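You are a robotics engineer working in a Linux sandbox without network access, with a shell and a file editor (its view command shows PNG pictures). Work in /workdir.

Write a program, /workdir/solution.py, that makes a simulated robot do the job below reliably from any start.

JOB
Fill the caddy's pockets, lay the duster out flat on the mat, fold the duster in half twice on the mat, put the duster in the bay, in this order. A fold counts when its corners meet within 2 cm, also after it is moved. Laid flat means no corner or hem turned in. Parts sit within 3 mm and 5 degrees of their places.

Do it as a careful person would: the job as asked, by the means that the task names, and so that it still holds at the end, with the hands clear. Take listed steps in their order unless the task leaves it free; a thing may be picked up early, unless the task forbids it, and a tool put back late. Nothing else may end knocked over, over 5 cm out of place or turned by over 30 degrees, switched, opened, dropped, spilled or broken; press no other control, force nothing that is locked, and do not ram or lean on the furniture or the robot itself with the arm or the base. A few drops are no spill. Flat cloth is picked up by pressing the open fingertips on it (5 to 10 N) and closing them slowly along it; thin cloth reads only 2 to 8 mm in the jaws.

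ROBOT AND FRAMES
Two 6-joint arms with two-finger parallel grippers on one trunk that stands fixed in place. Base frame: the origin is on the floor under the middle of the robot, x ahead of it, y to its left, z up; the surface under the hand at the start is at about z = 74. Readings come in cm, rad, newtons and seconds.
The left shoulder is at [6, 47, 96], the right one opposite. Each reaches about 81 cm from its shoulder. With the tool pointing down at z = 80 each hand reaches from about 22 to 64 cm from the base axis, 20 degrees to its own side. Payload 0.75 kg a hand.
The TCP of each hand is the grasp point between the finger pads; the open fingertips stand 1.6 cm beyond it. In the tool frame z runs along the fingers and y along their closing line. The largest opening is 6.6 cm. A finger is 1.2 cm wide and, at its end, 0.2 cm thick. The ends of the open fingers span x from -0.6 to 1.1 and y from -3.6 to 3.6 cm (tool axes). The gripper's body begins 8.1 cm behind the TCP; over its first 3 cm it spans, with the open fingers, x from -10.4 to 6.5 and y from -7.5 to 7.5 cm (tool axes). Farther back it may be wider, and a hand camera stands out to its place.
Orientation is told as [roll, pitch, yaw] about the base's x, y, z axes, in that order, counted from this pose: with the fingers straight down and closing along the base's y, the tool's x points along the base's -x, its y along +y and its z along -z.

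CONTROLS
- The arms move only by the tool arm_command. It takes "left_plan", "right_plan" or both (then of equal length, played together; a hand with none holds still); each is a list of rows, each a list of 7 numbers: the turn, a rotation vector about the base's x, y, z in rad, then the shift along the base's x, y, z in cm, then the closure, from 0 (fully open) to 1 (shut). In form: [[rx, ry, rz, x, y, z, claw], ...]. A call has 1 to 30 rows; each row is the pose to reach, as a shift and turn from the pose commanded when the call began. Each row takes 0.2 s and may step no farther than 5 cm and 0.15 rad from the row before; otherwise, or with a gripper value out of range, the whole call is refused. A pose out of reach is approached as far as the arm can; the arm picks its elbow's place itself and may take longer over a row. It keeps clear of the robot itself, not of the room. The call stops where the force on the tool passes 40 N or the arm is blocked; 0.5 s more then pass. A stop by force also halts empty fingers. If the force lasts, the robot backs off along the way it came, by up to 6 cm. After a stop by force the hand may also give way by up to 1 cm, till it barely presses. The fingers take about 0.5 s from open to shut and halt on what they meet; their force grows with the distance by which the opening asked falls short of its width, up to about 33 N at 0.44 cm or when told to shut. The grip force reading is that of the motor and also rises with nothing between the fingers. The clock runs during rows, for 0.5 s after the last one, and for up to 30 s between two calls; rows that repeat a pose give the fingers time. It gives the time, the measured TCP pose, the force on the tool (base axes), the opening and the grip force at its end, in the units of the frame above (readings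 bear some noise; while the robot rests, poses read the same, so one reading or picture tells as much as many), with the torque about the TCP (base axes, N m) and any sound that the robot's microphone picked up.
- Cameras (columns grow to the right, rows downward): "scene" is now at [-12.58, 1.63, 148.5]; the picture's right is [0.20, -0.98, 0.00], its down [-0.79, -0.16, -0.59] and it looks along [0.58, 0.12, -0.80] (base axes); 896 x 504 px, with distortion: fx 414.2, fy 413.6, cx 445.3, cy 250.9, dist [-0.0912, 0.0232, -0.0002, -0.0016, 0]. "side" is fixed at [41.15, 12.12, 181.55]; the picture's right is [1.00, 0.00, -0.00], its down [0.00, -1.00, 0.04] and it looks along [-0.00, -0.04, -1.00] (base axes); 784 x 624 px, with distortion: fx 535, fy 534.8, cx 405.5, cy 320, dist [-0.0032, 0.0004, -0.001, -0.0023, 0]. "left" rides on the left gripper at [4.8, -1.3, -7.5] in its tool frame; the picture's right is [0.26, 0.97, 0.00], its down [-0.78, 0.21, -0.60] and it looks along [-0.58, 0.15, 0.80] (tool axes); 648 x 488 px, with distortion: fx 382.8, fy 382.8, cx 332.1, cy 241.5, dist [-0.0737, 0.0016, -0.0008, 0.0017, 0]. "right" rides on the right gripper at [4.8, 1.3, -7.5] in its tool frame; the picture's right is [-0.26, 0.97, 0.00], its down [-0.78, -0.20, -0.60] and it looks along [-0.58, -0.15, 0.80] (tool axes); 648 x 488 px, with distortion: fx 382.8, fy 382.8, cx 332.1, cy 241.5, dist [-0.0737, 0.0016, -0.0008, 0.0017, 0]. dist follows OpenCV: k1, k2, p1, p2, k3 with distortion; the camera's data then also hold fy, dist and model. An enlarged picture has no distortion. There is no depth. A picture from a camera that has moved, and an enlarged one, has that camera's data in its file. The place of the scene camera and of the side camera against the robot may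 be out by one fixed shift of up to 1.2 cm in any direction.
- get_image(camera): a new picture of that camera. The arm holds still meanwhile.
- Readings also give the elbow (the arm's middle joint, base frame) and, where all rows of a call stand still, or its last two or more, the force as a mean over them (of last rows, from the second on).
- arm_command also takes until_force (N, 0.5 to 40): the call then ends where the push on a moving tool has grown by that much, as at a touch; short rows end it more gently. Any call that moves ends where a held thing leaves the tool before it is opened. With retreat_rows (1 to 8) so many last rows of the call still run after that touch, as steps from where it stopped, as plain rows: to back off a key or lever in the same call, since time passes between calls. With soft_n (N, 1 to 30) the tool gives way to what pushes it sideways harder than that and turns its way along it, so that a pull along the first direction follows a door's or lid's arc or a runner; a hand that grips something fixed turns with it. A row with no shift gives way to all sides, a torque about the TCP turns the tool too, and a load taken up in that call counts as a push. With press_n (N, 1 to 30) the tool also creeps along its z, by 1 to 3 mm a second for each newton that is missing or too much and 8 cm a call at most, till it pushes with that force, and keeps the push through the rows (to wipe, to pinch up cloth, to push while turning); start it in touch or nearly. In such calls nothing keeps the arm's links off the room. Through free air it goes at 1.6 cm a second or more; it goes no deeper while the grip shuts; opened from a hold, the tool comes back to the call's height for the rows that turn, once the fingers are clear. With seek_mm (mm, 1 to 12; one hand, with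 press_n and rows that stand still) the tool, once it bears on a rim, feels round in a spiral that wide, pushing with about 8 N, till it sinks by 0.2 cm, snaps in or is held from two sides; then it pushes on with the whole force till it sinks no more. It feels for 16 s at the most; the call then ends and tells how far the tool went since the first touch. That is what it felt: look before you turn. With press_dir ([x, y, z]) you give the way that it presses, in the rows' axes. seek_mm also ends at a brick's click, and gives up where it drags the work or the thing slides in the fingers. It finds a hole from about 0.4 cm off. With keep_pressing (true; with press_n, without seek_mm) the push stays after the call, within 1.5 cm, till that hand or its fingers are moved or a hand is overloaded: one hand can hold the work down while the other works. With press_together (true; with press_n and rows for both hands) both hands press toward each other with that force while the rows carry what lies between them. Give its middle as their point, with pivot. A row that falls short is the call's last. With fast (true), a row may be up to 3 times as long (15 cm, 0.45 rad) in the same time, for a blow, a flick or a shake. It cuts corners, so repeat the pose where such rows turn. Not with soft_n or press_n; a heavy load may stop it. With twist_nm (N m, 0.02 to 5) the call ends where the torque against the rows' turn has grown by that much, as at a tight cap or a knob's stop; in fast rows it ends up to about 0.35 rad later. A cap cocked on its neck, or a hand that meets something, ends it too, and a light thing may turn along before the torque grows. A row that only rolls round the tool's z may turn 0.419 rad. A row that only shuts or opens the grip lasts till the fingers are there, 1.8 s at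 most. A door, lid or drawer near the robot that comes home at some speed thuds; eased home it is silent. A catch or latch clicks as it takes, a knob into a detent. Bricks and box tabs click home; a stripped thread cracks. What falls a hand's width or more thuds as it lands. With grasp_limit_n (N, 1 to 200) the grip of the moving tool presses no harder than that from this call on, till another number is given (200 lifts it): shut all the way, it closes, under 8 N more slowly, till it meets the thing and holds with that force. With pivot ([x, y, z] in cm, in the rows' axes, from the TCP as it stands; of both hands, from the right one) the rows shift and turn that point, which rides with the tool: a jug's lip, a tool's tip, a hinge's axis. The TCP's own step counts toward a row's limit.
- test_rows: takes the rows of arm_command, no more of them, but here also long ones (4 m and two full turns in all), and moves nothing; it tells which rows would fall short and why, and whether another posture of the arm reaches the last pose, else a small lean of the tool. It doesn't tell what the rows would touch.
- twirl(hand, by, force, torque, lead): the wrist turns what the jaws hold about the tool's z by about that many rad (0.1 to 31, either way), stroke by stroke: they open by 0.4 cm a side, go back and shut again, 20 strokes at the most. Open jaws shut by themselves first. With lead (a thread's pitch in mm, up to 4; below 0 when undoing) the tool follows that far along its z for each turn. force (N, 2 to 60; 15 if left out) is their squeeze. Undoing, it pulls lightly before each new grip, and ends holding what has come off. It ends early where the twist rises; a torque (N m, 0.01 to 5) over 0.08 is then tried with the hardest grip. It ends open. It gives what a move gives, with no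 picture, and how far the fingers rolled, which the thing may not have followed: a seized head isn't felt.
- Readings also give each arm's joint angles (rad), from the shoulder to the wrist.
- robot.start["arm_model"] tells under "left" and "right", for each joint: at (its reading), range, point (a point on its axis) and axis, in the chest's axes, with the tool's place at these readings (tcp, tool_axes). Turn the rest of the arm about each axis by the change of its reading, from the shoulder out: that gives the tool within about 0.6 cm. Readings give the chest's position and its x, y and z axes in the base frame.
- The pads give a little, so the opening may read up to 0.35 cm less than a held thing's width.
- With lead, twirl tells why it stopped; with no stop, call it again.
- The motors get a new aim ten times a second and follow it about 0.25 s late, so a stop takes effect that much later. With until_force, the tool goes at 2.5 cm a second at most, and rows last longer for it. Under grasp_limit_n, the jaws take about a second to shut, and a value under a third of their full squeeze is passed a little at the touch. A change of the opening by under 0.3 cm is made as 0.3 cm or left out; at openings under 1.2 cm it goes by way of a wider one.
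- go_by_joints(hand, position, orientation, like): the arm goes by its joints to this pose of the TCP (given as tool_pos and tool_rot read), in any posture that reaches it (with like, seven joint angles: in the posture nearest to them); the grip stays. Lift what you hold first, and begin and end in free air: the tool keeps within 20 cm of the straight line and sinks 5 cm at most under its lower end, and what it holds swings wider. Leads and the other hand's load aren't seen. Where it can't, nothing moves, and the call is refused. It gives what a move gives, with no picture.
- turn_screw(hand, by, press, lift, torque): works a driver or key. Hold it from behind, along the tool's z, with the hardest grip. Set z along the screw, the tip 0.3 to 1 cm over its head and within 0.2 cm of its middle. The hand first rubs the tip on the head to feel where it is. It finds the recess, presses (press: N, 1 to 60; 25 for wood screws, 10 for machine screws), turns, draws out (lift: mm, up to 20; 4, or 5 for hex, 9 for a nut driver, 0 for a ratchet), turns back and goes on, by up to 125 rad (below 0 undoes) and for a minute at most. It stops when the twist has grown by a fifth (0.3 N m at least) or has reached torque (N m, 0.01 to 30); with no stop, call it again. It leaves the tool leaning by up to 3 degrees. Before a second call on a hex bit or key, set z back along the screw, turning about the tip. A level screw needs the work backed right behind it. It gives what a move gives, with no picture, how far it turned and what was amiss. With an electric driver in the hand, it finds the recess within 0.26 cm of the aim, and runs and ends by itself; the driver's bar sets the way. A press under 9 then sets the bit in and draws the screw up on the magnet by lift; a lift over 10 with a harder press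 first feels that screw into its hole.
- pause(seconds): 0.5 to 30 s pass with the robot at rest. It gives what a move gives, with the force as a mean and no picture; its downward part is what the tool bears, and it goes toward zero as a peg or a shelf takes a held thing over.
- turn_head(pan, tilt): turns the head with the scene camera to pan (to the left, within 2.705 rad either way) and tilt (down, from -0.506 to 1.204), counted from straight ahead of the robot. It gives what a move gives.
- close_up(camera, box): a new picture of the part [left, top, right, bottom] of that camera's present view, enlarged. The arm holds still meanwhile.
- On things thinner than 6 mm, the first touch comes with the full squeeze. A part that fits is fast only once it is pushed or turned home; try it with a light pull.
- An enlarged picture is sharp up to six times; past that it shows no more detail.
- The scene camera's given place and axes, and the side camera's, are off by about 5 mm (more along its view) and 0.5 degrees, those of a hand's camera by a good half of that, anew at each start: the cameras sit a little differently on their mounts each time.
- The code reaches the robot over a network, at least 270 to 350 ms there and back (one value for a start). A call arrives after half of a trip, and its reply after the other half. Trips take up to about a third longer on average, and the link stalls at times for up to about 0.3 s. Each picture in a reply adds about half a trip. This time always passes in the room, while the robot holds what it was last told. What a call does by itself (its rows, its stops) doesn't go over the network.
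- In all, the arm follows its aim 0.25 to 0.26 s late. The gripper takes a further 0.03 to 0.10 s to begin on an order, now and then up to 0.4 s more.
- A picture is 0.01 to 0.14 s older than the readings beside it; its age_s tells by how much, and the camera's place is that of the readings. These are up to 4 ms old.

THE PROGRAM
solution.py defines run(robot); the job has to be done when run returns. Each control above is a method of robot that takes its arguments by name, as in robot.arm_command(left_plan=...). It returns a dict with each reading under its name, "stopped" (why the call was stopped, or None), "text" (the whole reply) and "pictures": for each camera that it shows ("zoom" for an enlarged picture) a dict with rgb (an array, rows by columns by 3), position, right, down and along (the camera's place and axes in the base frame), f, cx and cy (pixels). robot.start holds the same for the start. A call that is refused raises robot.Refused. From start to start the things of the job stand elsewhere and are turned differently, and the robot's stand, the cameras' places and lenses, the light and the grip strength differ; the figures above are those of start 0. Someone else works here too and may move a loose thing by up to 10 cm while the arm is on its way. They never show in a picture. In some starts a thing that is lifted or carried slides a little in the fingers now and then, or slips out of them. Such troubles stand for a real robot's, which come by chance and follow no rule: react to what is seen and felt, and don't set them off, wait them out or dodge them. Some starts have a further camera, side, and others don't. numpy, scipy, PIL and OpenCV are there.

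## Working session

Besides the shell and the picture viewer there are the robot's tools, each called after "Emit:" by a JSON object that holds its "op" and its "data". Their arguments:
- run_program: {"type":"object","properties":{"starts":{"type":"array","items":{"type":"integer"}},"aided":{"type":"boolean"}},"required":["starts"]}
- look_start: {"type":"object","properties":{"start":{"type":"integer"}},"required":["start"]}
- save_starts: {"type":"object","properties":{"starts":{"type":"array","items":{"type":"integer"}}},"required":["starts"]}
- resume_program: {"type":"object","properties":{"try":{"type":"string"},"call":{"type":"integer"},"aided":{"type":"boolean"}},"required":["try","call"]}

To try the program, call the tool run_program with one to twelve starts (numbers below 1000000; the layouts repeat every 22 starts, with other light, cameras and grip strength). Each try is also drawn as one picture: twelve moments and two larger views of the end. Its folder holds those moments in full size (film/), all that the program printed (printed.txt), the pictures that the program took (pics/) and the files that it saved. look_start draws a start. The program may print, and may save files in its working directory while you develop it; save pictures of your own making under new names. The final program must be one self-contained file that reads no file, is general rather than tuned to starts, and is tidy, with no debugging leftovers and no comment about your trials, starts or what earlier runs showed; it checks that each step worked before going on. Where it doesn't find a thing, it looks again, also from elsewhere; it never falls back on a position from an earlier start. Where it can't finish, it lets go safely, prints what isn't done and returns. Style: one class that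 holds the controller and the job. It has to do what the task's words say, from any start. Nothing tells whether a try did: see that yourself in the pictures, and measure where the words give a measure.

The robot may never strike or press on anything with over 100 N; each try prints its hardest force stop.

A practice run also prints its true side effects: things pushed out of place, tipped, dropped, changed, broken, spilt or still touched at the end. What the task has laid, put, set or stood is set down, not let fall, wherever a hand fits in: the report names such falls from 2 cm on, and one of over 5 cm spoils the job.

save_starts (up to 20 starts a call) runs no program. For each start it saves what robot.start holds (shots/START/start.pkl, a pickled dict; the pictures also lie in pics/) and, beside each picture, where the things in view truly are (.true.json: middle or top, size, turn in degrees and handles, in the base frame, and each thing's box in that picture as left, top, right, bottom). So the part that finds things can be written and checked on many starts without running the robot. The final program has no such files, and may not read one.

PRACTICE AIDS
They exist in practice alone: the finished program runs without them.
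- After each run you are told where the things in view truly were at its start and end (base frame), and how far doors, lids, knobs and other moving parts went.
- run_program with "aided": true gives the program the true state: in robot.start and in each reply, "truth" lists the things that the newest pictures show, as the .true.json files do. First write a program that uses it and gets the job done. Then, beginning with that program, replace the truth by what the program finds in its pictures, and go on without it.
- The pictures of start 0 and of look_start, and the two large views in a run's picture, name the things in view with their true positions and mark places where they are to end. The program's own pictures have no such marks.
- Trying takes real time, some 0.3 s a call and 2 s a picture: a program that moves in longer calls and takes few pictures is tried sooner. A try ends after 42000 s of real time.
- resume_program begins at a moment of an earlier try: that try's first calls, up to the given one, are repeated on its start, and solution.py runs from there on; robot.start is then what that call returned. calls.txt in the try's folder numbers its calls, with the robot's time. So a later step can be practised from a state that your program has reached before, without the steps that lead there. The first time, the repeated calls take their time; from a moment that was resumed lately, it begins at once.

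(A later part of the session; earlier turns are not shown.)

```bash
cd /workdir; cat dev/dbg.py dev/z1.py dev/z2.py dev/q1.py
```

```text
import sys,time,pickle,os
from job import *
np.set_printoptions(precision=2, suppress=True, linewidth=200)
cv2.setNumThreads(1)
class Dbg(CaddyJob):
    def __init__(s,robot):
        s.out=open('log.txt','w'); s.n=0; s.t0=time.time(); s.truth={}; s.log=[]; s.tag=None
        st=robot.start
        if 'arm_model' not in st:
            s.robot=robot; return
        s.keep(st); super().__init__(robot)
    def keep(s,r):
        for t in r.get('truth') or []: s.truth[t['name']]=t
    def call(s,c,**k):
        r=super().call(c,**k); s.n+=1; s.keep(r)
        if r.get('stopped') and 'until_force' not in k: s.note('   STOPPED '+str(r['stopped']))
        if c in('get_image','close_up'):
            P=next(iter(r['pictures'].values()))
            s.log.append(dict(n=s.n,cam=k['camera'],tag=s.tag,pic={a:b for a,b in P.items() if a!='rgb'},read={a:b for a,b in s.state.items() if a not in('pictures','text','truth')},truth=dict(s.truth),fix=s.scene_fix,arms={h:Bag(**vars(a)) for h,a in s.arms.items()},mat=s.mat,gap=dict(s.gap)))
            pickle.dump(s.log,open('log.pkl','wb'))
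        return r
    def note(s,*a): print(f"[{s.n}|p{len(s.log)}|t{s.state['t']:.0f}|r{time.time()-s.t0:.0f}]",*a,file=s.out,flush=True)
    def show(s,tag,*hs):
        s.note(tag,*(f"{h[0]}: p={s.pose(h)[0]} e={s.pose(h)[0]-s.goal(h)[0]} F={s.state[h+'_wrist_force']} o={s.opening(h)} g={s.state[h+'_grasp_force']}" for h in hs))
    def side(s,pts):
        w=s.frame['side']; px=project(w,pts).reshape(-1,2); size=np.array(w.rgb.shape[1::-1])
        lo=np.clip(px.min(0),0,size-40); hi=np.clip(px.max(0),lo+39,size)
        return s.grab('side',[int(v) for v in np.r_[lo,hi]])
    def save(s,name=None):
        d={k:v for k,v in vars(s).items() if k not in('robot','out','log','shots')}
        pickle.dump(d,open(name or f'state{s.n}.pkl','wb')); s.note('saved state')
    def restore(s,name):
        st=s.robot.start; vars(s).update(pickle.load(open(name,'rb'))); s.t0=time.time(); s.shots={h:[] for h in SIDE}
    def off(s):
        "table frame minus true frame, at the mat"
        return np.r_[s.mat.centre-np.array(s.truth['mat']['top'][:2]),0]
    def to_table(s,P):
        P=np.array(P,float); m=np.array(s.truth['mat']['top']); return (P-m)@about_z(s.mat.yaw).T+at_height(s.mat.centre,0.)
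    def dus(s,tag=''):
        d=s.truth['duster']; s.note('duster',tag,d['own_corners'],'open',d['lies_open'],'top',d['top_z']); return s.to_table(d['own_corners'])
def box(c,r,h=0.):
    return at_height(np.array(c)[:2]+r*np.array([[1,1],[1,-1],[-1,1],[-1,-1.]]),h)
def loadlog(run):
    import glob
    run=sorted(glob.glob(f'/workdir/runs/{run}' if 'start' in run else f'/workdir/runs/{run}*'))[0]
    log=pickle.load(open(run+'/log.pkl','rb')); fs=[f for f in sorted(glob.glob(run+'/pics/*.png'),key=lambda f:int(os.path.basename(f).split('_')[0])) if not os.path.basename(f).startswith('000')]
    for e,f in zip(log,fs[len(fs)-len(log):] if 0<len(fs)-len(log)<3 else fs): e['file']=f
    return log
def getview(e):
    v=view_of({**e['pic'],'rgb':cv2.imread(e['file'])[:,:,::-1].copy()}); h=e['cam']
    if h=='scene': return posed(v,v.place+e['fix'][1],e['fix'][0]@v.axes)
    if h=='side': return v
    return hand_view(e['arms'][h],Bag(view=v,reading=getread(e,h)))
def getread(e,h): return np.array(e['read'][h+'_tool_pos']),Rotation.from_euler('xyz',e['read'][h+'_tool_rot']).as_matrix()@DOWNWARD
def getpose(e,h): return true_pose(e['arms'][h],*getread(e,h))
def totable(e,P):
    m=np.array(e['truth']['mat']['top']); return (np.array(P,float)-m)@about_z(e['mat'].yaw).T+at_height(e['mat'].centre,0.)
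L,R_=LEFT,RIGHT
def start_no(): 
    import re
    return int(re.search(r'start(\d+)',os.getcwd()).group(1))
def setup(j):
    f=f'/workdir/cache/{start_no()}.pkl'; os.makedirs('/workdir/cache',exist_ok=True)
    j.park(L,R_)
    if os.path.exists(f):
        j.mat,j.scene_fix,errs,j.frame['scene']=pickle.load(open(f,'rb')); j.call('turn_head',pan=-0.1,tilt=0.9)
        for h in SIDE: j.arms[h].errors=errs[h]
    else:
        assert j.find_table()
        for h in (R_,L):
            j.tag='cal'; ok=j.calibrate(h); a=j.arms[h].errors
            j.note(h,ok,len(j.shots[h]),'%.2f'%j.refit_arm(h),np.degrees(a[:6]),a[6:12],np.degrees(a[12:])); j.park(h)
        j.frame['scene'].maps.clear()
        pickle.dump((j.mat,j.scene_fix,{h:j.arms[h].errors for h in SIDE},j.frame['scene']),open(f,'wb'))
    j.tag=None
def guarded(cls,body):
    def run(robot):
        import traceback
        j=cls(robot)
        try: body(j)
        except Exception: traceback.print_exc(file=j.out); j.out.flush(); print('EXC')
    return run
from pa import *
import traceback
class Z(P3):
    limit=6900; plan={}; far=None
    def has_time(s): return time.time()-s.t0<s.limit
    def nxt(s,name):
        v=getattr(s,name); s.handled[name]+=1; return v[(s.handled[name]-1)%len(v)]
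    def corners(s): return s.to_table(s.truth['duster']['own_corners'])
    def spread_of(s): C=s.corners(); return norm(C[:,None]-C[None]).max()
    def err1(s,tag):
        C=s.corners(); E=[C[b]-C[a] for a,b in zip(s.far,s.near)]; s.note('ERR',tag,*E,'top %.1f'%(s.truth['duster']['top_z']-74)); return max(map(norm,E))
    def err4(s,tag):
        C=s.corners(); o=C[s.far[0]]; s.log[-1]['err']=(tag,s.far,s.near); s.dump()
        s.note('ERR',tag,'max %.1f'%s.spread_of(),'top %.1f'%(s.truth['duster']['top_z']-74),'| inL',C[s.near[0]]-o,'| inR',C[s.near[1]]-o,'| outR',C[s.far[1]]-o)
    def pinch(s,poses,*a,**k):
        ok=super().pinch(poses,*a,**k)
        if not ok: s.note('MISSED')
        return ok
    def open_further(s,d,passes):
        s.first_force,s.hem_along=s.pin; k=super().open_further(d,passes); s.first_force=4; s.note('PASS',k); return k
    def spread(s,d,hold,way,on_mat): s.note('SPREAD',way,on_mat,'F' if hold.facing else 'A'); super().spread(d,hold,way,on_mat)
    def trail(s,d,h,p): s.note('TRAIL',h); super().trail(d,h,p)
    def fold_lengthwise(s,poses):
        s.note('FOLD1'); C=s.corners(); o=np.argsort(-C[:,0]); s.far=sorted(o[:2],key=lambda k:-C[k,1]); s.near=sorted(o[2:],key=lambda k:-C[k,1])
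        super().fold_lengthwise(poses)
    def lead_packet(s,h,*a,**k):
        super().lead_packet(h,*a,**k); s.note('  laid',h,s.tip(h),s.pose(h)[1][:,2],s.opening(h))
    def scoop(s,h,*a,**k):
        ok=super().scoop(h,*a,**k); s.note('SCOOP',h,ok); return ok
    def packet_look(s,tag,c=None,floor=0.):
        if c is None: d=s.see_duster(); c=d.shape.centre
        h=L if c[1]>8 else R_
        s.tag='pk'; v=s.scene(box(c,13,1.)); d=find_duster(v,square(c,13),floor+.4); s.err4(tag)
        if s.spread_of()<6:
            s.move(h,*s.viewpoint(h,c),FULL_GAP,speed=22,rest=3); s.tag='pkh'; d=find_duster(s.glance(h),square(c,13),floor+.4); s.log[-1]['err']=(tag,s.far,s.near); s.park(h)
            if d: s.note('  hand',d.shape.sides,d.shape.blunt,'%.2f %.2f'%(d.shape.stray,d.shape.skew),is_packet(d.shape),d.shape.centre-c)
        s.tag=None
        return d.shape if d and s.spread_of()<5 and d.shape.sides.max()<20 else None
    def tidy(s,p):
        along,lift,roll=s.nxt('td'); y=p.corners[2:,1].mean(); h=L if y>3 else R_; s.note('TIDY',along,lift,roll,h)
        if not s.scoop(h,p,0.,along): return
        start=s.tip(h)[:2]; run=9 if lift>5 else 7; end=np.array([start[0],max(start[1]-run,s.mat.centre[1]-17)]); back=start[1]-end[1]
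        s.lead_packet(h,end,0.,((max(back-1.5,lift-1),lift,.5*roll),(2.,3.6,roll),(0,1.2,roll)),9); s.let_go([h],np.array([0,-2.]))
        s.laid=[end+[side*CLOTH/4,0] for side in(1,-1)]
    def back_to_mat(s,p):
        along,roll=s.nxt('bk'); h=R_; s.note('BACK',along,roll)
        if not s.scoop(h,p,FLOOR,along): return False
        end=np.array([max(s.mat.centre[0]-9.5,37)+along,min(s.mat.centre[1]-7,1)]); a=s.tip(h)[:2]
        s.carry({h:[(a+[0,3],9,tool_axes(p.yaw)),(a+[0,7],19,tool_axes(0.)),(end+[0,12],18,tool_axes(0.),(0,1)),(end+[0,19],15.5,tool_axes(0.),(0,1))]},speed=12,rest=3)
        s.lead_packet(h,end,0.,((17,12.5,.3*roll),(7,8.5,.7*roll),(1.5,3.4,roll),(0,1.2,roll))); s.let_go([h],np.array([0,-2.])); return True
    def packet_loop(s):
        p=s.packet_look('fold2')
        for k in range(3):
            if not(p and s.has_time()): return
            s.tidy(p); p=s.packet_look('tidy')
            if not(p and s.has_time()): return
            along,height,roll=s.nxt('st'); s.note('STOW',along,height,roll); s.locate_caddy()
            if not s.scoop(R_,p,0.,along): return
            s.lay_in_bay(p,height,roll,along); p=s.packet_look('bay',s.bay_centre(),FLOOR)
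            if p: s.note('  over',(np.abs((p.corners-s.bay_centre())@s.caddy[1][:2,:2])-BAY_HALF).max(0))
            if not(p and s.has_time()) or k==2 or not s.back_to_mat(p): return
            p=s.packet_look('back')
    def round_(s):
        poses=s.lay_flat()
        if not poses: return
        s.fold_lengthwise(poses); sh=s.see_shape(); e=s.err1('fold1'); s.log[-1]['err']=('fold1',s.far,s.near); s.note('  strip',is_strip(sh),s.is_on_mat(sh))
        for _ in range(3):
            if e>3.2 or not has_shape(sh,CLOTH/2,CLOTH,2.6): return
            roll=s.nxt('f2'); s.note('FOLD2',roll); s.fold_across(sh,roll); sh=s.see_shape()
            if sh.sides.max()<22: return s.packet_loop()
            e=s.err1('still strip')
    def cycle(s):
        bad=0
        while s.has_time() and bad<4:
            try: s.round_()
            except Exception:
                bad+=1; traceback.print_exc(file=s.out); s.out.flush(); s.travel({h:[(None,None,4.)] for h in SIDE}); s.park(*SIDE)
        s.see_duster()
STARTS=[0,1,3,5,6,7,8,9,10,13,14,16]
def rot(v,i): i%=len(v); return v[i:]+v[:i]
def config(j,n):
    i=STARTS.index(n) if n in STARTS else n
    j.pin=[(4,3.3),(7,3.3),(4,2.75),(7,2.75)][i%4]; j.f2=rot([.6,.9],i)
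    j.td=rot([(3.5,4,.6),(0,9,.6),(3.5,9,.6),(0,4,.6),(3.5,9,.9)],i); j.st=rot([(0,7,.6),(3.5,7,.6),(3.5,10,.6),(3.5,7,0.),(0,7,0.),(3.5,5.5,.4)],i//2+i)
    j.bk=rot([(0,.6),(3.5,.6),(3.5,.9)],i)
def main(j):
    config(j,start_no()); setup(j); j.note('PARTS',j.fill_caddy()); j.cycle()
from z1 import *
class Y(Z):
    bias1=0.; shift2=0.; probing=True
    def probe(s,tag,h=None):
        if not s.probing: return
        c=s.tip(h) if h else s.corners().mean(0); s.tag='probe '+tag; s.scene(np.vstack([box(c[:2]+[0,5],14,0.),box(c[:2]+[0,5],14,max(c[2]-74,0)+2)])); s.err4(tag); s.tag=None
        if h: s.note('     tip',s.tip(h),'o',s.opening(h),'top corner-tip',s.corners()[s.far[0]]-s.tip(h))
    def low_view(s,spot,yaw,hand=L,dist=13.,height=6.):
        best=None
        for lean in np.arange(.3,.95,.05):
            axes=tool_axes(yaw,lean)
            for hh in np.arange(height,height+8,.5):
                place=at_height(spot-dist*toward(yaw),hh)-axes@HAND_CAMERA
                if reaches(s.arms[hand],place,axes) and s.is_clear(place,axes,FULL_GAP) and body(place,axes,FULL_GAP)[:,2].min()>TABLE+2.2:
                    if best is None or hh<best[0]: best=hh,lean,place,axes
                    break
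        if not best: s.note('no low view',yaw); return
        hh,lean,place,axes=best
        s.travel({hand:[(np.r_[s.goal(hand)[0][:2],max(s.goal(hand)[0][2],TABLE+12)],),(place+6*UP,axes,FULL_GAP),(place,)]},speed=20,rest=2)
        s.tag='low'; shot=s.shoot(hand); v=hand_view(s.arms[hand],shot); s.log[-1]['err']=('low',s.far,s.near)
        px=project(v,at_height(spot,.7)); s.note('low',yaw,hh,lean,px,v.place)
        b=np.clip(np.r_[px-[110,80],px+[110,80]],0,[648,488,648,488]); s.tag='lowz'; s.grab(hand,[int(a) for a in b]); s.log[-1]['err']=('low',s.far,s.near); s.dump(); s.tag=None
    def first_fold_pinches(s,shape):
        P=super().first_fold_pinches(shape)
        return P and {h:(p+level(s.bias1*toward(shape.yaw)),a) for h,(p,a) in P.items()}
    def fold2(s,strip,rolls=(1.1,1.1,.7,.6),sweep=3.5):
        hand, middle = LEFT if strip.centre[1] > 3 else RIGHT, strip.corners.mean(0)+[0,s.shift2]
        crease = strip.corners[1:3].mean(0) + 1.2 * toward(strip.yaw)+[0,s.shift2]
        crease = s.stance(hand, at_height(crease, 0.3), strip.yaw, gap=6.5)
        ridge = s.stance(hand, at_height(middle, 0.45), strip.yaw)
        if not (crease and ridge and s.pinch({hand: crease}, 6.5, middle)): s.park(hand); return
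        s.travel({hand: [(crease[0] + 4 * UP,), (crease[0] + 0.5 * UP,), (None, None, 2.0), (crease[0] + 6 * UP,)]}, speed=7)
        s.straddle(hand, ridge, 4.5)
        if s.opening(hand) < 0.2: s.put_back(hand); return
        end = np.maximum(s.mat.centre - [9.5, 7], [37, 6 if hand == LEFT else -30])
        s.carry({hand: [(middle, 11.0, ridge[1]), (end + [0, 22], 16.0, tool_axes(0.0,0.,rolls[0]), (0, -SIDE[hand]))]}, speed=10, rest=3)
        s.probe('hang2',hand)
        s.lead_packet(hand, end, 0.0, ((19, 12.0, rolls[0]), (10, 8.5, rolls[1])))
        s.probe('touch2',hand)
        s.lead_packet(hand, end, 0.0, ((2.5, 3.6, rolls[2]), (0, 1.2, rolls[3])))
        s.probe('down2',hand)
        s.let_go([hand], np.array([0, -sweep]))
        s.laid = [end + [side * CLOTH / 4, 0] for side in (1, -1)]
    def scoop2(s,hand,packet,bite=3.7,roll=.11,gap=4.5):
        inward = across(toward(packet.yaw))
        spot = packet.corners[2:].mean(0) + (bite-gap/2) * inward - 0.4 * toward(packet.yaw)
        pose = s.stance(hand, at_height(spot, 0.0+gap/2*np.sin(roll)), packet.yaw, roll=roll)
        if pose is None: s.note('no scoop pose'); return False
        s.come_down({hand: pose}, gap); s.correct({hand: pose}, 0.5); s.probe('open',hand)
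        s.gather({hand: level(gap/2 * inward)}); s.probe('shut',hand)
        s.take_up([hand]); return s.opening(hand)>.15
    def bay2(s,packet,height=7.,roll=.6,sweep=2.):
        yaw, start = heading(s.caddy[1][:, 0]), s.tip(RIGHT)[:2]
        end = s.bay_centre() - 4.8 * across(toward(yaw)) - 0.8 * toward(yaw)
        s.carry({RIGHT: [(start + [0.2 * (end[0] - start[0]), -3], 4.0, tool_axes(packet.yaw, 0.0, roll / 2), (0, 1)),
                            ([end[0], max(start[1] - 14, end[1] + 25)], height - 1, tool_axes(yaw, 0.0, roll), (0, 1))]}, speed=10)
        s.probe('dragged',R_)
        s.lead_packet(RIGHT, end, yaw, ((20, height, roll), (height + 1, height, roll), (2.5, 4.6, roll), (0, 1.7, roll)), 9)
        s.probe('downbay',R_)
        s.let_go([RIGHT], -sweep * across(toward(yaw)))
def resumed(j,n,call):
    j.restore(f'/workdir/runs/052_start{n}/s{call}.pkl'); config(j,n); j.n=0; j.log=[]
FLAT={9:227,5:201}
def main(j):
    n=start_no(); resumed(j,n,FLAT[n]); j.bias1=.45
    d=j.see_duster(); j.fold_lengthwise(j.first_fold_pinches(d.shape)); sh=j.see_shape(); j.err1('fold1')
    j.low_view(sh.corners[0],-np.pi/2); j.park(L)
    j.fold2(sh); p=j.see_shape(); j.err4('fold2')
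    j.low_view(p.corners[0],-np.pi/2); j.low_view(p.corners[0],-2.2); j.low_view(p.corners[0],-np.pi/2,dist=17.,height=9.); j.park(L)
    if j.scoop2(R_,p): j.bay2(p); j.packet_look('bay',j.bay_centre(),FLOOR)
from z2 import *
class Q(Y):
    def pic(s,tag,c,h=0.):
        s.tag='probe '+tag; s.scene(np.vstack([box(c,13,0.),box(c,11,h+1)])); s.err4(tag); s.tag=None
    def grip2(s,strip,deep,shift=0.):
        hand=R_; base=strip.corners[1:3].mean(0)+[0,shift]; u=toward(strip.yaw)
        crease=s.stance(hand,at_height(base+1.2*u,.3),strip.yaw,gap=6.5)
        s.pinch({hand:crease},6.5,base+7*u); pose=crease
        if deep>1.3:
            s.travel({hand:[(crease[0]+4*UP,),(crease[0]+.5*UP,),(None,None,2.0),(crease[0]+6*UP,)]},speed=7)
            pose=s.stance(hand,at_height(base+deep*u,.45),strip.yaw); s.straddle(hand,pose,4.5)
        s.length=np.hypot(max(deep,14.6-deep),14.6)-2.5
        s.carry({hand:[(base+deep*u,11.,pose[1])]},speed=10); s.save(f'g{s.n}.pkl')
    def trial(s,end,phi=0.,drag=4.,roll=.6,lean=0.,look=False,hand=R_,pre=None,speed=10):
        Ln=s.length; u=toward(np.pi/2-phi); end=np.array(end,float); tag=f'p{phi} d{drag} r{roll} l{lean} {pre or ""}'
        way=lambda back,height,k:(end+back*u,height,tool_axes(0.,lean*k,roll*k),(0,-SIDE[hand]))
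        top=Ln-3+drag
        s.carry({hand:[way(top*.6,Ln-2,0.),way(top+1,Ln+2.5,0.)]},speed=14,rest=2)
        if look: s.pic('hang',end+top*u,Ln)
        s.lay_down({hand:[way(top,Ln-1.5,.2),way(7,8.5,.7),way(1.5,3.4,1.),way(0,1.2,1.)]},speed)
        s.pic(tag,end+8*u)
def strip_state(j):
    j.restore('/workdir/runs/053_start9/s16.pkl'); j.n=0; j.log=[]; return j.see_shape()
def main(j):
    sh=strip_state(j); j.grip2(sh,1.2)
    j.trial([34,-17],look=True); j.trial([34,-17],phi=-.4); j.trial([33,-17],phi=.4); j.trial([34,-19],drag=8,roll=.3)
    j.let_go([R_],np.array([0,-3.])); j.see_shape(); j.pic('free',[36,-10])
```

```bash
cd /workdir; cat dev/q2.py dev/q4.py dev/q5.py dev/q6.py; cat src/b_cloth.py; ls runs | tail -20
```

```text
from q1 import *
class Q2(Q):
    def own(s,tag,h):
        s.tag='probe own '+tag; s.grab(h,[130,110,530,410]); s.err4(tag); s.tag=None
    def clasp(s,hand,spot,inward,bite=3.6,gap=4.5,roll=.05,press=.6,floor=0.,look=True):
        yaw=heading(-across(inward)); flip=abs(wrap(yaw-heading(spot-s.arms[hand].shoulder[:2])))>np.pi/2
        pose=s.stance(hand,at_height(spot+(bite-gap/2)*inward,floor+.15),wrap(yaw+np.pi*flip),roll=-roll if flip else roll,gap=gap)
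        if pose is None: s.note('no clasp pose'); return None
        s.come_down({hand:pose},gap,5.); s.correct({hand:pose},press); s.note('  pressed',s.tip(hand),s.state[hand+'_wrist_force'])
        s.gather({hand:level(gap/2*inward)}); s.take_up([hand])
        if look: s.own('clasped',hand)
        return pose
    def arc(s,hand,a,b,points,axes,speed=10):
        s.lay_down({hand:[(a+p*(b-a),h,axes,unit(b-a)) for p,h in points]},speed)
HIGH=((.12,5.),(.3,9.5),(.5,11.)),((.72,9.),(.92,4.),(1.,1.3))
LOW=((.15,3.5),(.5,5.)),((.85,4.),(1.,1.3))
def main(j):
    sh=strip_state(j); h=R_; u=toward(sh.yaw); v=across(u); deep=11.
    j.clasp(h,sh.corners[2]+deep*u,v); axes=tool_axes(sh.yaw)
    j.lay_down({h:[(j.tip(h)[:2]-[0,7.],1.5,axes)]},8); j.pic('dragged',j.corners().mean(0)[:2]-4*u)
    C=j.corners(); a=j.tip(h)[:2]; b=a+v*((C[j.far[0]][:2]-a)@v-2.5); m=(a+b)/2
    for name,(up,down) in(('high',HIGH),('low',LOW)):
        j.arc(h,a,b,up,axes); j.pic(name+' mid',m,10.); j.arc(h,a,b,down,axes); j.pic(name,m+5*v)
        if name=='high': j.arc(h,a,b,((.72,9.),(.5,11.),(.25,8.),(.05,3.),(0,1.5)),axes); j.pic('back',m)
    j.let_go([h],3*v); j.pic('free',m+7*v)
from q2 import *
class Q4(Q2):
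    def rolled(s,hand,spot,height,yaw,roll):
        for r in sorted(np.arange(-1.05,1.06,.05),key=lambda r:abs(r-roll)):
            pose=tip_pose(at_height(spot,height),tool_axes(yaw,0.,r))
            if reaches(s.arms[hand],*pose) and s.is_clear(*pose,1.5): return pose
    def lead(s,hand,yaw,points,speed=12):
        for spot,height,roll in points:
            place,axes=s.rolled(hand,spot,height,yaw,roll)
            s.travel({hand:[(place+(s.goal(hand)[0]-s.pose(hand)[0])*UP,axes)]},speed=speed)
        s.note('  led',s.tip(hand),s.pose(hand)[1][:,2],'FL',s.corners()[s.far[0]])
    def left_end(s,centre,yaw):
        s.tag='leftend'; d=find_duster(s.scene(box(centre,14,0.)),square(centre,[12,10],yaw)); s.err4('leftend'); s.tag=None
        s.note('  left end',d.shape.corners[:2],d.shape.sides); return d.shape
    def slip_out(s,hand,gap=1.6,run=4.):
        place,axes=s.goal(hand); way=unit(level(-axes[:,2]))
        s.travel({hand:[(None,None,gap),(),(place+run*way+1.*UP,),(place+1.5*run*way+7*UP,)]},speed=9); s.park(hand)
    def flip(s,h,sh,left_y,bite=2.4,deep=7.4,top=11.5,low=2.3,roll=1.0,short=2.2):
        u=toward(sh.yaw); v=across(u); s.note('strip',sh.corners,'FL',s.corners()[s.far[0]])
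        s.clasp(h,sh.corners[3]-deep*u,v,bite=bite,gap=3.5,look=False); s.pic('clasped',sh.centre-7*v)
        d=max(sh.corners[0][1]-left_y,0); a=s.tip(h)[:2]-d*v
        s.lead(h,sh.yaw,[(a+.7*d*v,2.,0.),(a,2.,-.5)])
        e=s.left_end(sh.centre+(7-d)*v,sh.yaw); b=e.corners[0]-deep*u-short*v; m=(a+b)/2
        P=[(a+p*(b-a),top*np.sqrt(1-(2*p-1)**2),-r*roll) for p,r in((.08,.5),(.25,.5),(.5,.6),(.75,.85),(.92,1.))]
        s.lead(h,sh.yaw,P); s.pic('near',m+5*v,4.); s.lead(h,sh.yaw,[(b,low,-roll)],9); s.pic('down',m+5*v); s.own('down',h)
        s.slip_out(h); s.pic('free',m+7*v)
def main(j):
    sh=strip_state(j); j.flip(R_,sh,-9.6); j.save('pk.pkl')
    p=j.see_shape(); j.note('packet',p.corners,p.sides)
    if j.scoop2(R_,p): j.bay2(p); j.pic('bay',j.bay_centre())
from q4 import *
class Q5(Q4):
    def clasp2(s,hand,spot,yaw,bite=2.9,gap=3.8,press=.25,lag=.55):
        v=across(toward(yaw)); pose=s.stance(hand,at_height(spot+(bite-gap/2)*v,.15),yaw,roll=.05,gap=gap)
        s.come_down({hand:pose},gap,5.); s.correct({hand:pose},press); s.note('  pressed',s.tip(hand),s.state[hand+'_wrist_force'])
        s.travel({hand:[(s.goal(hand)[0]+level(lag*v),)]},speed=4)
        s.gather({hand:level(gap/2*v)}); s.note('  shut',s.tip(hand),s.state[hand+'_wrist_force']); s.take_up([hand])
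    def rel(s,h):
        C=s.corners(); s.note('   rel tip: lower',C[s.near[1]]-s.tip(h),'upper',C[s.far[1]]-s.tip(h))
    def flip2(s,h,sh,left_y,deep=7.4,top=11.3,low=2.3,roll=1.0,short=4.):
        u=toward(sh.yaw); v=across(u)
        s.clasp2(h,sh.corners[3]-deep*u,sh.yaw); s.pic('clasped',sh.centre-7*v); s.rel(h)
        d=max(sh.corners[0][1]-left_y,0); a=s.tip(h)[:2]-d*v
        s.lead(h,sh.yaw,[(a+.7*d*v,1.5,0.),(a,1.5,0.)])
        e=s.left_end(sh.centre+(7-d)*v,sh.yaw); s.rel(h); b=e.corners[0]-deep*u-short*v; m=(a+b)/2
        P=[(a+p*(b-a),top*np.sqrt(1-(2*p-1)**2),-r*roll) for p,r in((.08,0.),(.25,.1),(.5,.3),(.75,.7),(.92,1.))]
        s.lead(h,sh.yaw,P[:3]); s.pic('mid',m,10.); s.rel(h); s.lead(h,sh.yaw,P[3:]+[(b,low,-roll)],10); s.pic('down',m+5*v); s.rel(h)
        s.slip_out(h); s.pic('free',m+7*v)
    def slide(s,h,spot,by,force=3,tag=''):
        C0=s.corners(); pose=s.stance(h,at_height(spot,.6),heading(spot-s.arms[h].shoulder[:2]),gap=0.)
        s.travel({h:[(np.r_[s.goal(h)[0][:2],max(s.goal(h)[0][2],pose[0][2]+5)],),(pose[0]+5*UP,pose[1],0.),(pose[0]+1.*UP,)]},rest=1); s.correct({h:pose},-.4)
        t0=s.tip(h); g=s.goal(h)[0]
        s.travel({h:[(g,)]*4+[(g+level(by)*k,) for k in np.linspace(.2,1,5)]+[(g+level(by),)]},press_n=force,press_dir=[0,0,-1])
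        t1=s.tip(h); F=s.state[h+'_wrist_force']; s.aim[h]=s.reading(h); s.shift(h,5*UP,speed=12)
        s.pic('slid '+tag,C0.mean(0)[:2]-[5,5]); D=s.corners()-C0
        s.note('  SLIDE',tag,by,'tip',t1-t0,t1[2]-74,F,'\n      L1',D[s.near[0]],'L2',D[s.far[0]],'L3',D[s.far[1]],'L4',D[s.near[1]])
def main(j):
    sh=strip_state(j); h=R_; j.flip2(h,sh,-5.5)
    for k in range(3):
        C=j.corners()[:,:2]; top=C[j.near[1]]; err=(C[j.near[0]]+C[j.far[0]])/2-top
        if norm(err)<1.: err=np.array([0,1.5])
        j.slide(h,top-[2.2,2.2],err+.4*unit(err),force=(3,3,6)[k],tag=str(k))
    j.park(h); j.pic('end',j.corners().mean(0)[:2]-[7,7])
from q5 import *
class Q6(Q5):
    def spans(s):
        C=s.corners(); return np.array([norm(C[s.far[0]]-C[s.far[1]]),norm(C[s.near[0]]-C[s.near[1]])])
    def squeeze(s,h,gap,to,force,step=.65):
        g=s.goal(h)[0]; s.travel({h:[(g,None,gap)]*4+[(g,None,w) for w in np.r_[np.arange(gap-step,to,-step),to]]},press_n=force,press_dir=[0,0,-1])
    def widen(s,h,gap,force):
        g=s.goal(h)[0]; s.travel({h:[(g,None,w) for w in np.linspace(s.gap[h],gap,6)]},press_n=force,press_dir=[0,0,-1])
    def look(s,h,tag,c):
        s.pic(tag,c); s.note('   spans upper/lower',s.spans(),'o',s.opening(h),'F',s.state[h+'_wrist_force'],'z %.2f'%(s.tip(h)[2]-74))
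def main(j):
    sh=strip_state(j); h=R_; c=sh.corners.mean(0); j.note(j.spans())
    pose=j.stance(h,at_height(c,.3),sh.yaw,gap=6.5); j.come_down({h:pose},6.5)
    for force in (3,9,16):
        j.squeeze(h,6.5,2.5,force); j.look(h,f'f{force}',c); j.widen(h,6.5,force); j.look(h,'back',c)
        j.aim[h]=j.reading(h); j.shift(h,1.5*UP); j.correct({h:pose},-.6); j.correct({h:pose})
    j.gather({h:0.},press_n=12,press_dir=[0,0,-1]); j.look(h,'shut',c); j.take_up([h]); j.look(h,'up',c)
    j.carry({h:[(c,20.,pose[1])]},speed=10,rest=3); j.pic('hang',c,18.)


# ---------------------------------------------------------------- the duster

CLOTH = 29.3
TIME_LIMIT = 3000.0
OUTLINE_STEP = 0.25
WAYS_TO_REACH = sorted(product(np.arange(0, 0.8, 0.075), np.arange(0, 1.1, 0.06), (0, 0.1, 0.25)),
                       key=lambda way: np.dot(way, [0.45, 1, 3]))
CORNER_WEIGHTS = [4.0, 0.8, -0.9, -3.0, -2.0, 1.9, -3.2]


def yellowness(view):
    red, green, blue = np.moveaxis(colours(view).smooth, -1, 0)
    return (np.minimum(red, green) - blue - 1.5 * np.maximum(0.68 * red - green, 0)) / (red + green + blue + 25)


def find_duster(view, region, height=0.2):
    """The largest yellow patch within these corners, as an even, counter-clockwise outline at this height."""
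    score = yellowness(view)
    inside = np.zeros(score.shape, np.uint8)
    rim = np.linspace(region, np.roll(region, -1, 0), 12, axis=1).reshape(-1, 2)
    cv2.fillPoly(inside, [project(view, at_height(rim, 1.0)).astype(np.int32)], 1)
    labels, count = ndimage.label((score > 0.095) & (inside > 0))
    if not count:
        return None
    patch = labels == np.bincount(labels[labels > 0]).argmax()
    mask = ndimage.binary_dilation(patch, iterations=4) & (score > 0.45 * np.median(score[patch]))
    pixels = max(cv2.findContours(mask.astype(np.uint8), cv2.RETR_EXTERNAL, cv2.CHAIN_APPROX_NONE)[0], key=len)[:, 0]
    spots = ndimage.gaussian_filter1d(on_level(view, pixels, height)[:, :2], 1.5, axis=0, mode="wrap")
    area = cv2.contourArea(spots.astype(np.float32), True)
    if abs(area) < 60:
        return None
    spots = np.vstack([spots, spots[:1]])[::int(np.sign(area))]
    run = np.r_[0, np.cumsum(norm(np.diff(spots, axis=0)))]
    outline = np.stack([np.interp(np.arange(0, run[-1], OUTLINE_STEP), run, row) for row in spots.T], -1)
    moments = cv2.moments(outline.astype(np.float32))
    return Bag(outline=outline, area=abs(area), view=view, whole=bool(in_picture(view, pixels).all()),
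               shape=fit_shape(outline), centre=np.array([moments["m10"], moments["m01"]]) / moments["m00"])


def depth_in(outline, points):
    """How far plane points lie inside an outline; below zero outside."""
    flat = np.reshape(points, (-1, 2))
    distances = cdist(flat, outline)
    nearest = distances.argmin(1)
    inward = across(np.roll(outline, -2, 0) - np.roll(outline, 2, 0))[nearest]
    return (distances.min(1) * np.sign(np.sum((flat - outline[nearest]) * inward, -1))).reshape(np.shape(points)[:-1])


def bends(outline, reach):
    """How far the outline turns left at each point, between chords of this length."""
    steps = int(round(reach / OUTLINE_STEP))
    before, after = outline - np.roll(outline, steps, 0), np.roll(outline, -steps, 0) - outline
    return np.arctan2(np.sum(across(before) * after, -1), np.sum(before * after, -1))


def bulge(outline, first, last):
    """How far the outline strays from its chord between two of its points."""
    run = np.roll(outline, -first, 0)[:(last - first) % len(outline) + 1]
    return float(np.abs((run - run[0]) @ across(unit(run[-1] - run[0]))).max())


def cloth_near(duster, spot, radius, step):
    """Pixels of the cloth round a spot, clear of its outline."""
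    offsets = np.mgrid[-radius:radius:step, -radius:radius:step].reshape(2, -1).T
    points = spot + offsets[norm(offsets) < radius]
    depth = depth_in(duster.outline, points)
    return project(duster.view, at_height(points[depth >= min(0.35, depth.max())], 0.2))


def lightness(view):
    smooth = colours(view).smooth
    return cv2.GaussianBlur(np.log(smooth[..., 0] + smooth[..., 1] + 10), (0, 0), 0.6)


def outline_tips(duster, laid):
    """The points of the outline, each with the odds that it is one of the duster's own corners.

    A corner is crisp and evenly lit, and lies far from where the duster was last held. The end of
    a fold is blunt, has a grey sheen, or has an inner edge running into it.
    """
    outline, light = duster.outline, lightness(duster.view)
    slope, yellow = np.hypot(*np.gradient(light)), yellowness(duster.view)
    whole = cloth_near(duster, duster.centre, 20, 0.7)
    plain_slope, plain_yellow = (np.median(sample(image, whole, 0)) for image in (slope, yellow))
    trailing = np.zeros(len(outline)) if laid is None else cdist(outline, np.linspace(*laid, 30)).min(1)
    fine, middle = bends(outline, 0.5), bends(outline, 2.0)
    sharp = bends(outline, 0.75) + middle
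    tips = []
    for index in np.nonzero((sharp == ndimage.maximum_filter1d(sharp, 19, mode="wrap")) & (middle > 0.5))[0]:
        close, wide = (cloth_near(duster, outline[index], radius, 0.2) for radius in (2.0, 4.0))
        rough = np.ptp(np.percentile(sample(light, wide, 0), [3, 97]))
        signs = [min(fine[index], 1.3), min(middle[index], 1.6),
                 np.log(np.percentile(sample(slope, close, 0), 97) / plain_slope + 0.01),
                 1 - np.percentile(sample(yellow, close, 0), 5) / plain_yellow, rough,
                 trailing[index] / max(trailing.max(), 1), 1]
        tips.append(Bag(index=int(index), spot=outline[index], rough=rough, signs=signs,
                        odds=float(1 / (1 + np.exp(-np.dot(CORNER_WEIGHTS, signs))))))
    return tips


def pair_merit(duster, a, b):
    """What a pass from two tips is worth: most when they are the ends of one hem."""
    length = norm(a.spot - b.spot)
    strays = min(bulge(duster.outline, a.index, b.index), bulge(duster.outline, b.index, a.index))
    hem = np.exp(-(strays / 2.0) ** 2) * min(length / 27, 1) ** 2 * (length < CLOTH + 2)
    both, neither = a.odds * b.odds, (1 - a.odds) * (1 - b.odds)
    return (both * (0.85 + 0.15 * hem if length < CLOTH + 2 else 0.55)
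            + (1 - both - neither) * (0.3 + 0.4 * hem) + neither * 0.15)


def fit_rectangle(outline):
    """The rectangle that follows most of an outline."""
    centre, size, angle = cv2.minAreaRect(outline.astype(np.float32))
    yaw = wrap(np.radians(angle), np.pi / 2)
    size = size if abs(wrap(np.radians(angle), np.pi)) <= np.pi / 4 else size[::-1]
    a = least_squares(lambda a: (np.abs((outline - a[:2]) @ about_z(a[4])[:2, :2]) - a[2:4]).max(1),
                      np.r_[centre, np.array(size) / 2, yaw], loss="soft_l1", f_scale=0.15).x
    return Bag(centre=a[:2], size=2 * a[2:4], yaw=a[4])


def fit_side(outline, start, end):
    """The line, as a point and a direction, that the outline follows midway between these two points."""
    along = (outline - start) @ unit(end - start) / norm(end - start)
    aside = (outline - start) @ across(unit(end - start))
    near = (np.abs(along - 0.5) < 0.34) & (np.abs(aside) < 4)
    if near.sum() >= 8:
        line = least_squares(lambda a: a[0] + a[1] * along[near] - aside[near], [0, 0], loss="soft_l1", f_scale=0.15).x
        start, end = np.array([start, end]) + np.cumsum(line)[:, None] * across(unit(end - start))
    return start, unit(end - start)


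def fit_shape(outline):
    """The four straight sides of an outline. Corners run far left, near left, near right, far right."""
    shape = fit_rectangle(outline)
    box = square(shape.centre, shape.size / 2, shape.yaw)
    lines = [fit_side(outline, *ends) for ends in zip(box, np.roll(box, -1, 0))]
    shape.corners = np.array([a + u * np.linalg.lstsq(np.stack([u, -v], 1), b - a, rcond=None)[0][0]
                              for (a, u), (b, v) in zip(lines[-1:] + lines[:-1], lines)])
    sides = np.roll(shape.corners, -1, 0) - shape.corners
    shape.sides, shape.blunt = norm(sides), cdist(shape.corners, outline).min(1)
    shape.skew = float(np.abs(np.sum(unit(sides) * unit(np.roll(sides, 1, 0)), 1)).max())
    shape.stray = float(np.abs(np.min([(outline - a) @ across(u) for a, u in lines], 0)).max())
    return shape


def has_shape(shape, depth, width, within):
    """Whether a shape is a whole rectangle of about this size along x and along y."""
    errors = np.r_[shape.sides - [depth, width, depth, width], shape.blunt, shape.stray, 7 * shape.skew]
    return bool(np.abs(errors).max() < within)


def is_strip(shape):
    return has_shape(shape, CLOTH / 2, CLOTH, 1.8)


def is_packet(shape):
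    return has_shape(shape, CLOTH / 2 + 0.5, CLOTH / 2, 2.6)


def bisector(shape, corner):
    """The way from a corner into the shape."""
    return unit(unit(np.roll(shape.corners, -corner, 0)[[1, -1]] - shape.corners[corner]).sum(0))


def standing_corner(duster, shape):
    """Which corner of an otherwise open duster stands up, as its shaded face shows, or None."""
    if np.abs(shape.sides - CLOTH).max() > 1.6 or np.sort(shape.blunt)[1] > 1.15:
        return None
    light = lightness(duster.view)
    plain = np.median(sample(light, cloth_near(duster, duster.centre, 20, 0.7), 0))
    for corner in np.argsort(-shape.blunt):
        near = cloth_near(duster, shape.corners[corner] + (shape.blunt[corner] + 0.8) * bisector(shape, corner), 2.6, 0.15)
        if 1.15 <= shape.blunt[corner] < 3.2 and np.percentile(sample(light, near, 0), 2) < plain - 0.08:
            return int(corner)
    return None
052_start14
052_start16
052_start3
052_start5
052_start6
052_start7
052_start8
052_start9
053_start9
054_start9
055_start9
056_start9
057_start9
058_start9
059_start9
060_start9
061_start9
062_start9
063_start9
064_start9
```

```bash
cd /workdir; cat src/d_ctrl.py; cat runs/063_start9/printed.txt | cut -c1-260
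```

```text
# ---------------------------------------------------------------- the job

class CaddyJob:
    """The controller of the two arms and the cameras, and the job that they do."""

    def __init__(self, robot):
        self.robot = robot
        self.state = robot.start
        chest = np.array(self.state["chest position"], float)
        self.arms = {hand: arm_shape(self.state["arm_model"][hand], chest, SIDE[hand]) for hand in SIDE}
        self.aim = {hand: self.reading(hand) for hand in SIDE}
        self.gap = {hand: self.state[hand + "_opening"] for hand in SIDE}
        self.frame = {name: view_of(picture) for name, picture in self.state["pictures"].items()}
        self.scene_fix = (np.eye(3), np.zeros(3))
        self.shots = {hand: [] for hand in SIDE}
        self.mat = None
        self.caddy = None
        self.found = {}
        self.doubted = set()
        self.handled = Counter()
        self.laid = None
        self.dice = np.random.default_rng(0)

    # ------------------------------------------------------------ moving

    def call(self, control, **arguments):
        reply = getattr(self.robot, control)(**arguments)
        if "left_tool_pos" in reply:
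            self.state = reply
        return reply

    def note(self, text):
        print(text)

    def reading(self, hand):
        return (np.array(self.state[hand + "_tool_pos"], float),
                Rotation.from_euler("xyz", self.state[hand + "_tool_rot"]).as_matrix() @ DOWNWARD)

    def pose(self, hand):
        """Where the tool really is."""
        return true_pose(self.arms[hand], *self.reading(hand))

    def goal(self, hand):
        """Where the tool is told to be; it trails this by friction and load."""
        return true_pose(self.arms[hand], *self.aim[hand])

    def opening(self, hand):
        return self.state[hand + "_opening"]

    def travel(self, paths, speed=18.0, rows=1, rest=0, **options):
        """Lead hands through waypoints (place, axes, gap); None keeps a value. True unless stopped."""
        route = [{hand: (*self.goal(hand), self.gap[hand]) for hand in paths}]
        for points in zip(*paths.values()):
            ends = {hand: [old if new is None else new for old, new in zip(route[-1][hand], (*point, None, None, None))]
                    for hand, point in zip(paths, points)}
            route += rows_between(self.arms, route[-1], ends, speed * ROW_TIME, 0.13, rows)
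        plan, last = [], {hand: (*self.aim[hand], self.gap[hand]) for hand in paths}
        for row in route[1:]:
            ends = {hand: (*motor_pose(self.arms[hand], place, axes), gap) for hand, (place, axes, gap) in row.items()}
            plan += rows_between(self.arms, last, ends, 4.9, 0.146, 1)
            last = ends
        plan += plan[-1:] * rest
        return all(self.play(plan[first:first + 30], options) for first in range(0, len(plan), 30))

    def play(self, rows, options):
        plans = {hand + "_plan": [] for hand in rows[0]}
        for row in rows:
            for hand, (place, axes, gap) in row.items():
                change = np.r_[turn_of(axes @ self.aim[hand][1].T), place - self.aim[hand][0]]
                plans[hand + "_plan"].append([*change.tolist(), float(np.clip(1 - gap / FULL_GAP, 0, 1))])
        reply = self.call("arm_command", **plans, **options)
        stopped = reply["stopped"] or "out of reach" in reply["text"]
        if stopped:
            self.call("pause", seconds=0.5)
        for hand, (place, axes, gap) in rows[-1].items():
            self.aim[hand] = self.reading(hand) if stopped else (place, axes)
            self.gap[hand] = gap
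        return not stopped

    def move(self, hand, place=None, axes=None, gap=None, **options):
        return self.travel({hand: [(place, axes, gap)]}, **options)

    def shift(self, hand, offset, **options):
        return self.move(hand, self.goal(hand)[0] + offset, **options)

    def making_up(self, hand, pose):
        """The command for a pose, with what the tool now lacks of its command added."""
        now, goal = self.pose(hand), self.goal(hand)
        return goal[0] + pose[0] - now[0], pose[1] @ now[1].T @ goal[1]

    def steer(self, hand, pose, **options):
        return self.move(hand, *self.making_up(hand, pose), rest=1, **options)

    def park(self, *hands):
        """Take hands up and out of the scene camera's view of the table."""
        paths = {}
        for hand in hands:
            place, axes = self.goal(hand)
            home = self.arms[hand].shoulder + [24.0, 6.0 * SIDE[hand], 6.0]
            above = np.r_[place[:2], max(place[2], TABLE + 15)]
            paths[hand] = [(above, axes), (), (home, tool_axes(0.0), FULL_GAP)]
        self.travel(paths, speed=22, rest=1)
        for hand in hands:
            if norm(self.reading(hand)[0] - self.aim[hand][0]) > 1.2:
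                self.call("pause", seconds=0.5)
                self.aim[hand] = self.reading(hand)

    # ------------------------------------------------------------ looking

    def grab(self, camera, box=None):
        if box is None:
            self.frame[camera] = view_of(self.call("get_image", camera=camera)["pictures"][camera])
            return self.frame[camera]
        return view_of(self.call("close_up", camera=camera, box=box)["pictures"]["zoom"])

    def levelled(self, view):
        rotation, shift = self.scene_fix
        return posed(view, view.place + shift, rotation @ view.axes)

    def scene(self, points=None):
        """A picture of the scene camera: all of its view, or enlarged round these points."""
        if points is None:
            return self.levelled(self.grab("scene"))
        whole = self.levelled(self.frame["scene"])
        pixels = project(whole, points).reshape(-1, 2)
        size = np.array(whole.rgb.shape[1::-1])
        low = np.clip(pixels.min(0), 0, size - 40)
        high = np.clip(pixels.max(0), low + 39, size)
        return self.levelled(self.grab("scene", [int(value) for value in np.r_[low, high]]))

    def shoot(self, hand):
        return Bag(view=self.grab(hand), reading=self.reading(hand))

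    def glance(self, hand):
        return hand_view(self.arms[hand], self.shoot(hand))

    # ------------------------------------------------------------ calibrating

    def find_table(self):
        """Face the mat and level the scene camera on it."""
        for pan, tilt in ((-0.1, 0.9), (0.4, 0.8), (-0.6, 0.8), (0.0, 0.6)):
            self.call("turn_head", pan=pan, tilt=tilt)
            self.call("pause", seconds=0.5)
            self.mat = find_mat(self.scene())
            if self.mat is None:
                continue
            view = self.scene(at_height(square(self.mat.centre, 22), 0.0))
            found = align_to_mat(view, self.mat, at_height(self.mat.centre, 0.0), True)
            if found:
                self.scene_fix = (found[0].axes @ view.axes.T, found[0].place - view.place)
                return True
        return False

    def mat_viewpoints(self, hand, count):
        """Poses, as unlike one another as can be, from which the hand's camera sees the mat."""
        arm, rng, poses = self.arms[hand], np.random.default_rng(0), []
        for _ in range(4000):
            place = at_height(self.mat.centre + rng.uniform([-22, -40], [12, 40]), rng.uniform(17, 27))
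            axes = tool_axes(heading(place - arm.shoulder) + rng.uniform(-1.3, 1.3), rng.uniform(-0.3, 0.7))
            sight = axes @ [-0.45, 0, 0.89]
            spot = place[:2] - sight[:2] * (place[2] - TABLE + 3) / sight[2]
            if (np.abs(spot - self.mat.centre).max() < 14 and place[0] > 27 and place[1] * SIDE[hand] > -14
                    and reaches(arm, place, axes, 1.5)):
                poses.append((place, axes))
        angles = np.array([inverse(arm, *pose) for pose in poses]) * [2, 1, 1, 1, 1, 0.6]
        chosen = [int(norm(angles - np.median(angles, 0)).argmin())]
        while len(chosen) < count:
            chosen.append(int(norm(angles[:, None] - angles[chosen]).min(1).argmax()))
        order = chosen[:1]
        while len(order) < count:
            order.append(min(set(chosen) - set(order), key=lambda k: norm(angles[k] - angles[order[-1]])))
        return [poses[k] for k in order]

    def refit_arm(self, hand):
        """Find the joint offsets, base shift and camera mount that explain all pictures of the mat."""
        arm, shots = self.arms[hand], self.shots[hand]
        doubt = np.repeat([0.04, 0.04, 0.9, 0.3, 0.006], 3)

        def residuals(errors):
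            parts = [errors / doubt]
            for shot in shots:
                view = hand_view(arm, shot, errors)
                parts += [turn_of(view.axes @ shot.true.axes.T) / 0.0015, (view.place - shot.true.place) / 0.06]
            return np.concatenate(parts)

        fit = least_squares(residuals, arm.errors, loss="soft_l1", f_scale=2.0, x_scale=doubt)
        arm.errors = fit.x
        return float(np.median(np.abs(fit.fun[15:])))

    def calibrate(self, hand):
        arm = self.arms[hand]
        for place, axes in self.mat_viewpoints(hand, 8):
            self.move(hand, place, axes, FULL_GAP, speed=22, rest=3)
            shot = self.shoot(hand)
            found = align_to_mat(hand_view(arm, shot), self.mat, self.pose(hand)[0], len(self.shots[hand]) < 3)
            if found:
                shot.true = found[0]
                self.shots[hand].append(shot)
                spread = self.refit_arm(hand)
        return len(self.shots[hand]) >= 5 and spread < 1.5
```

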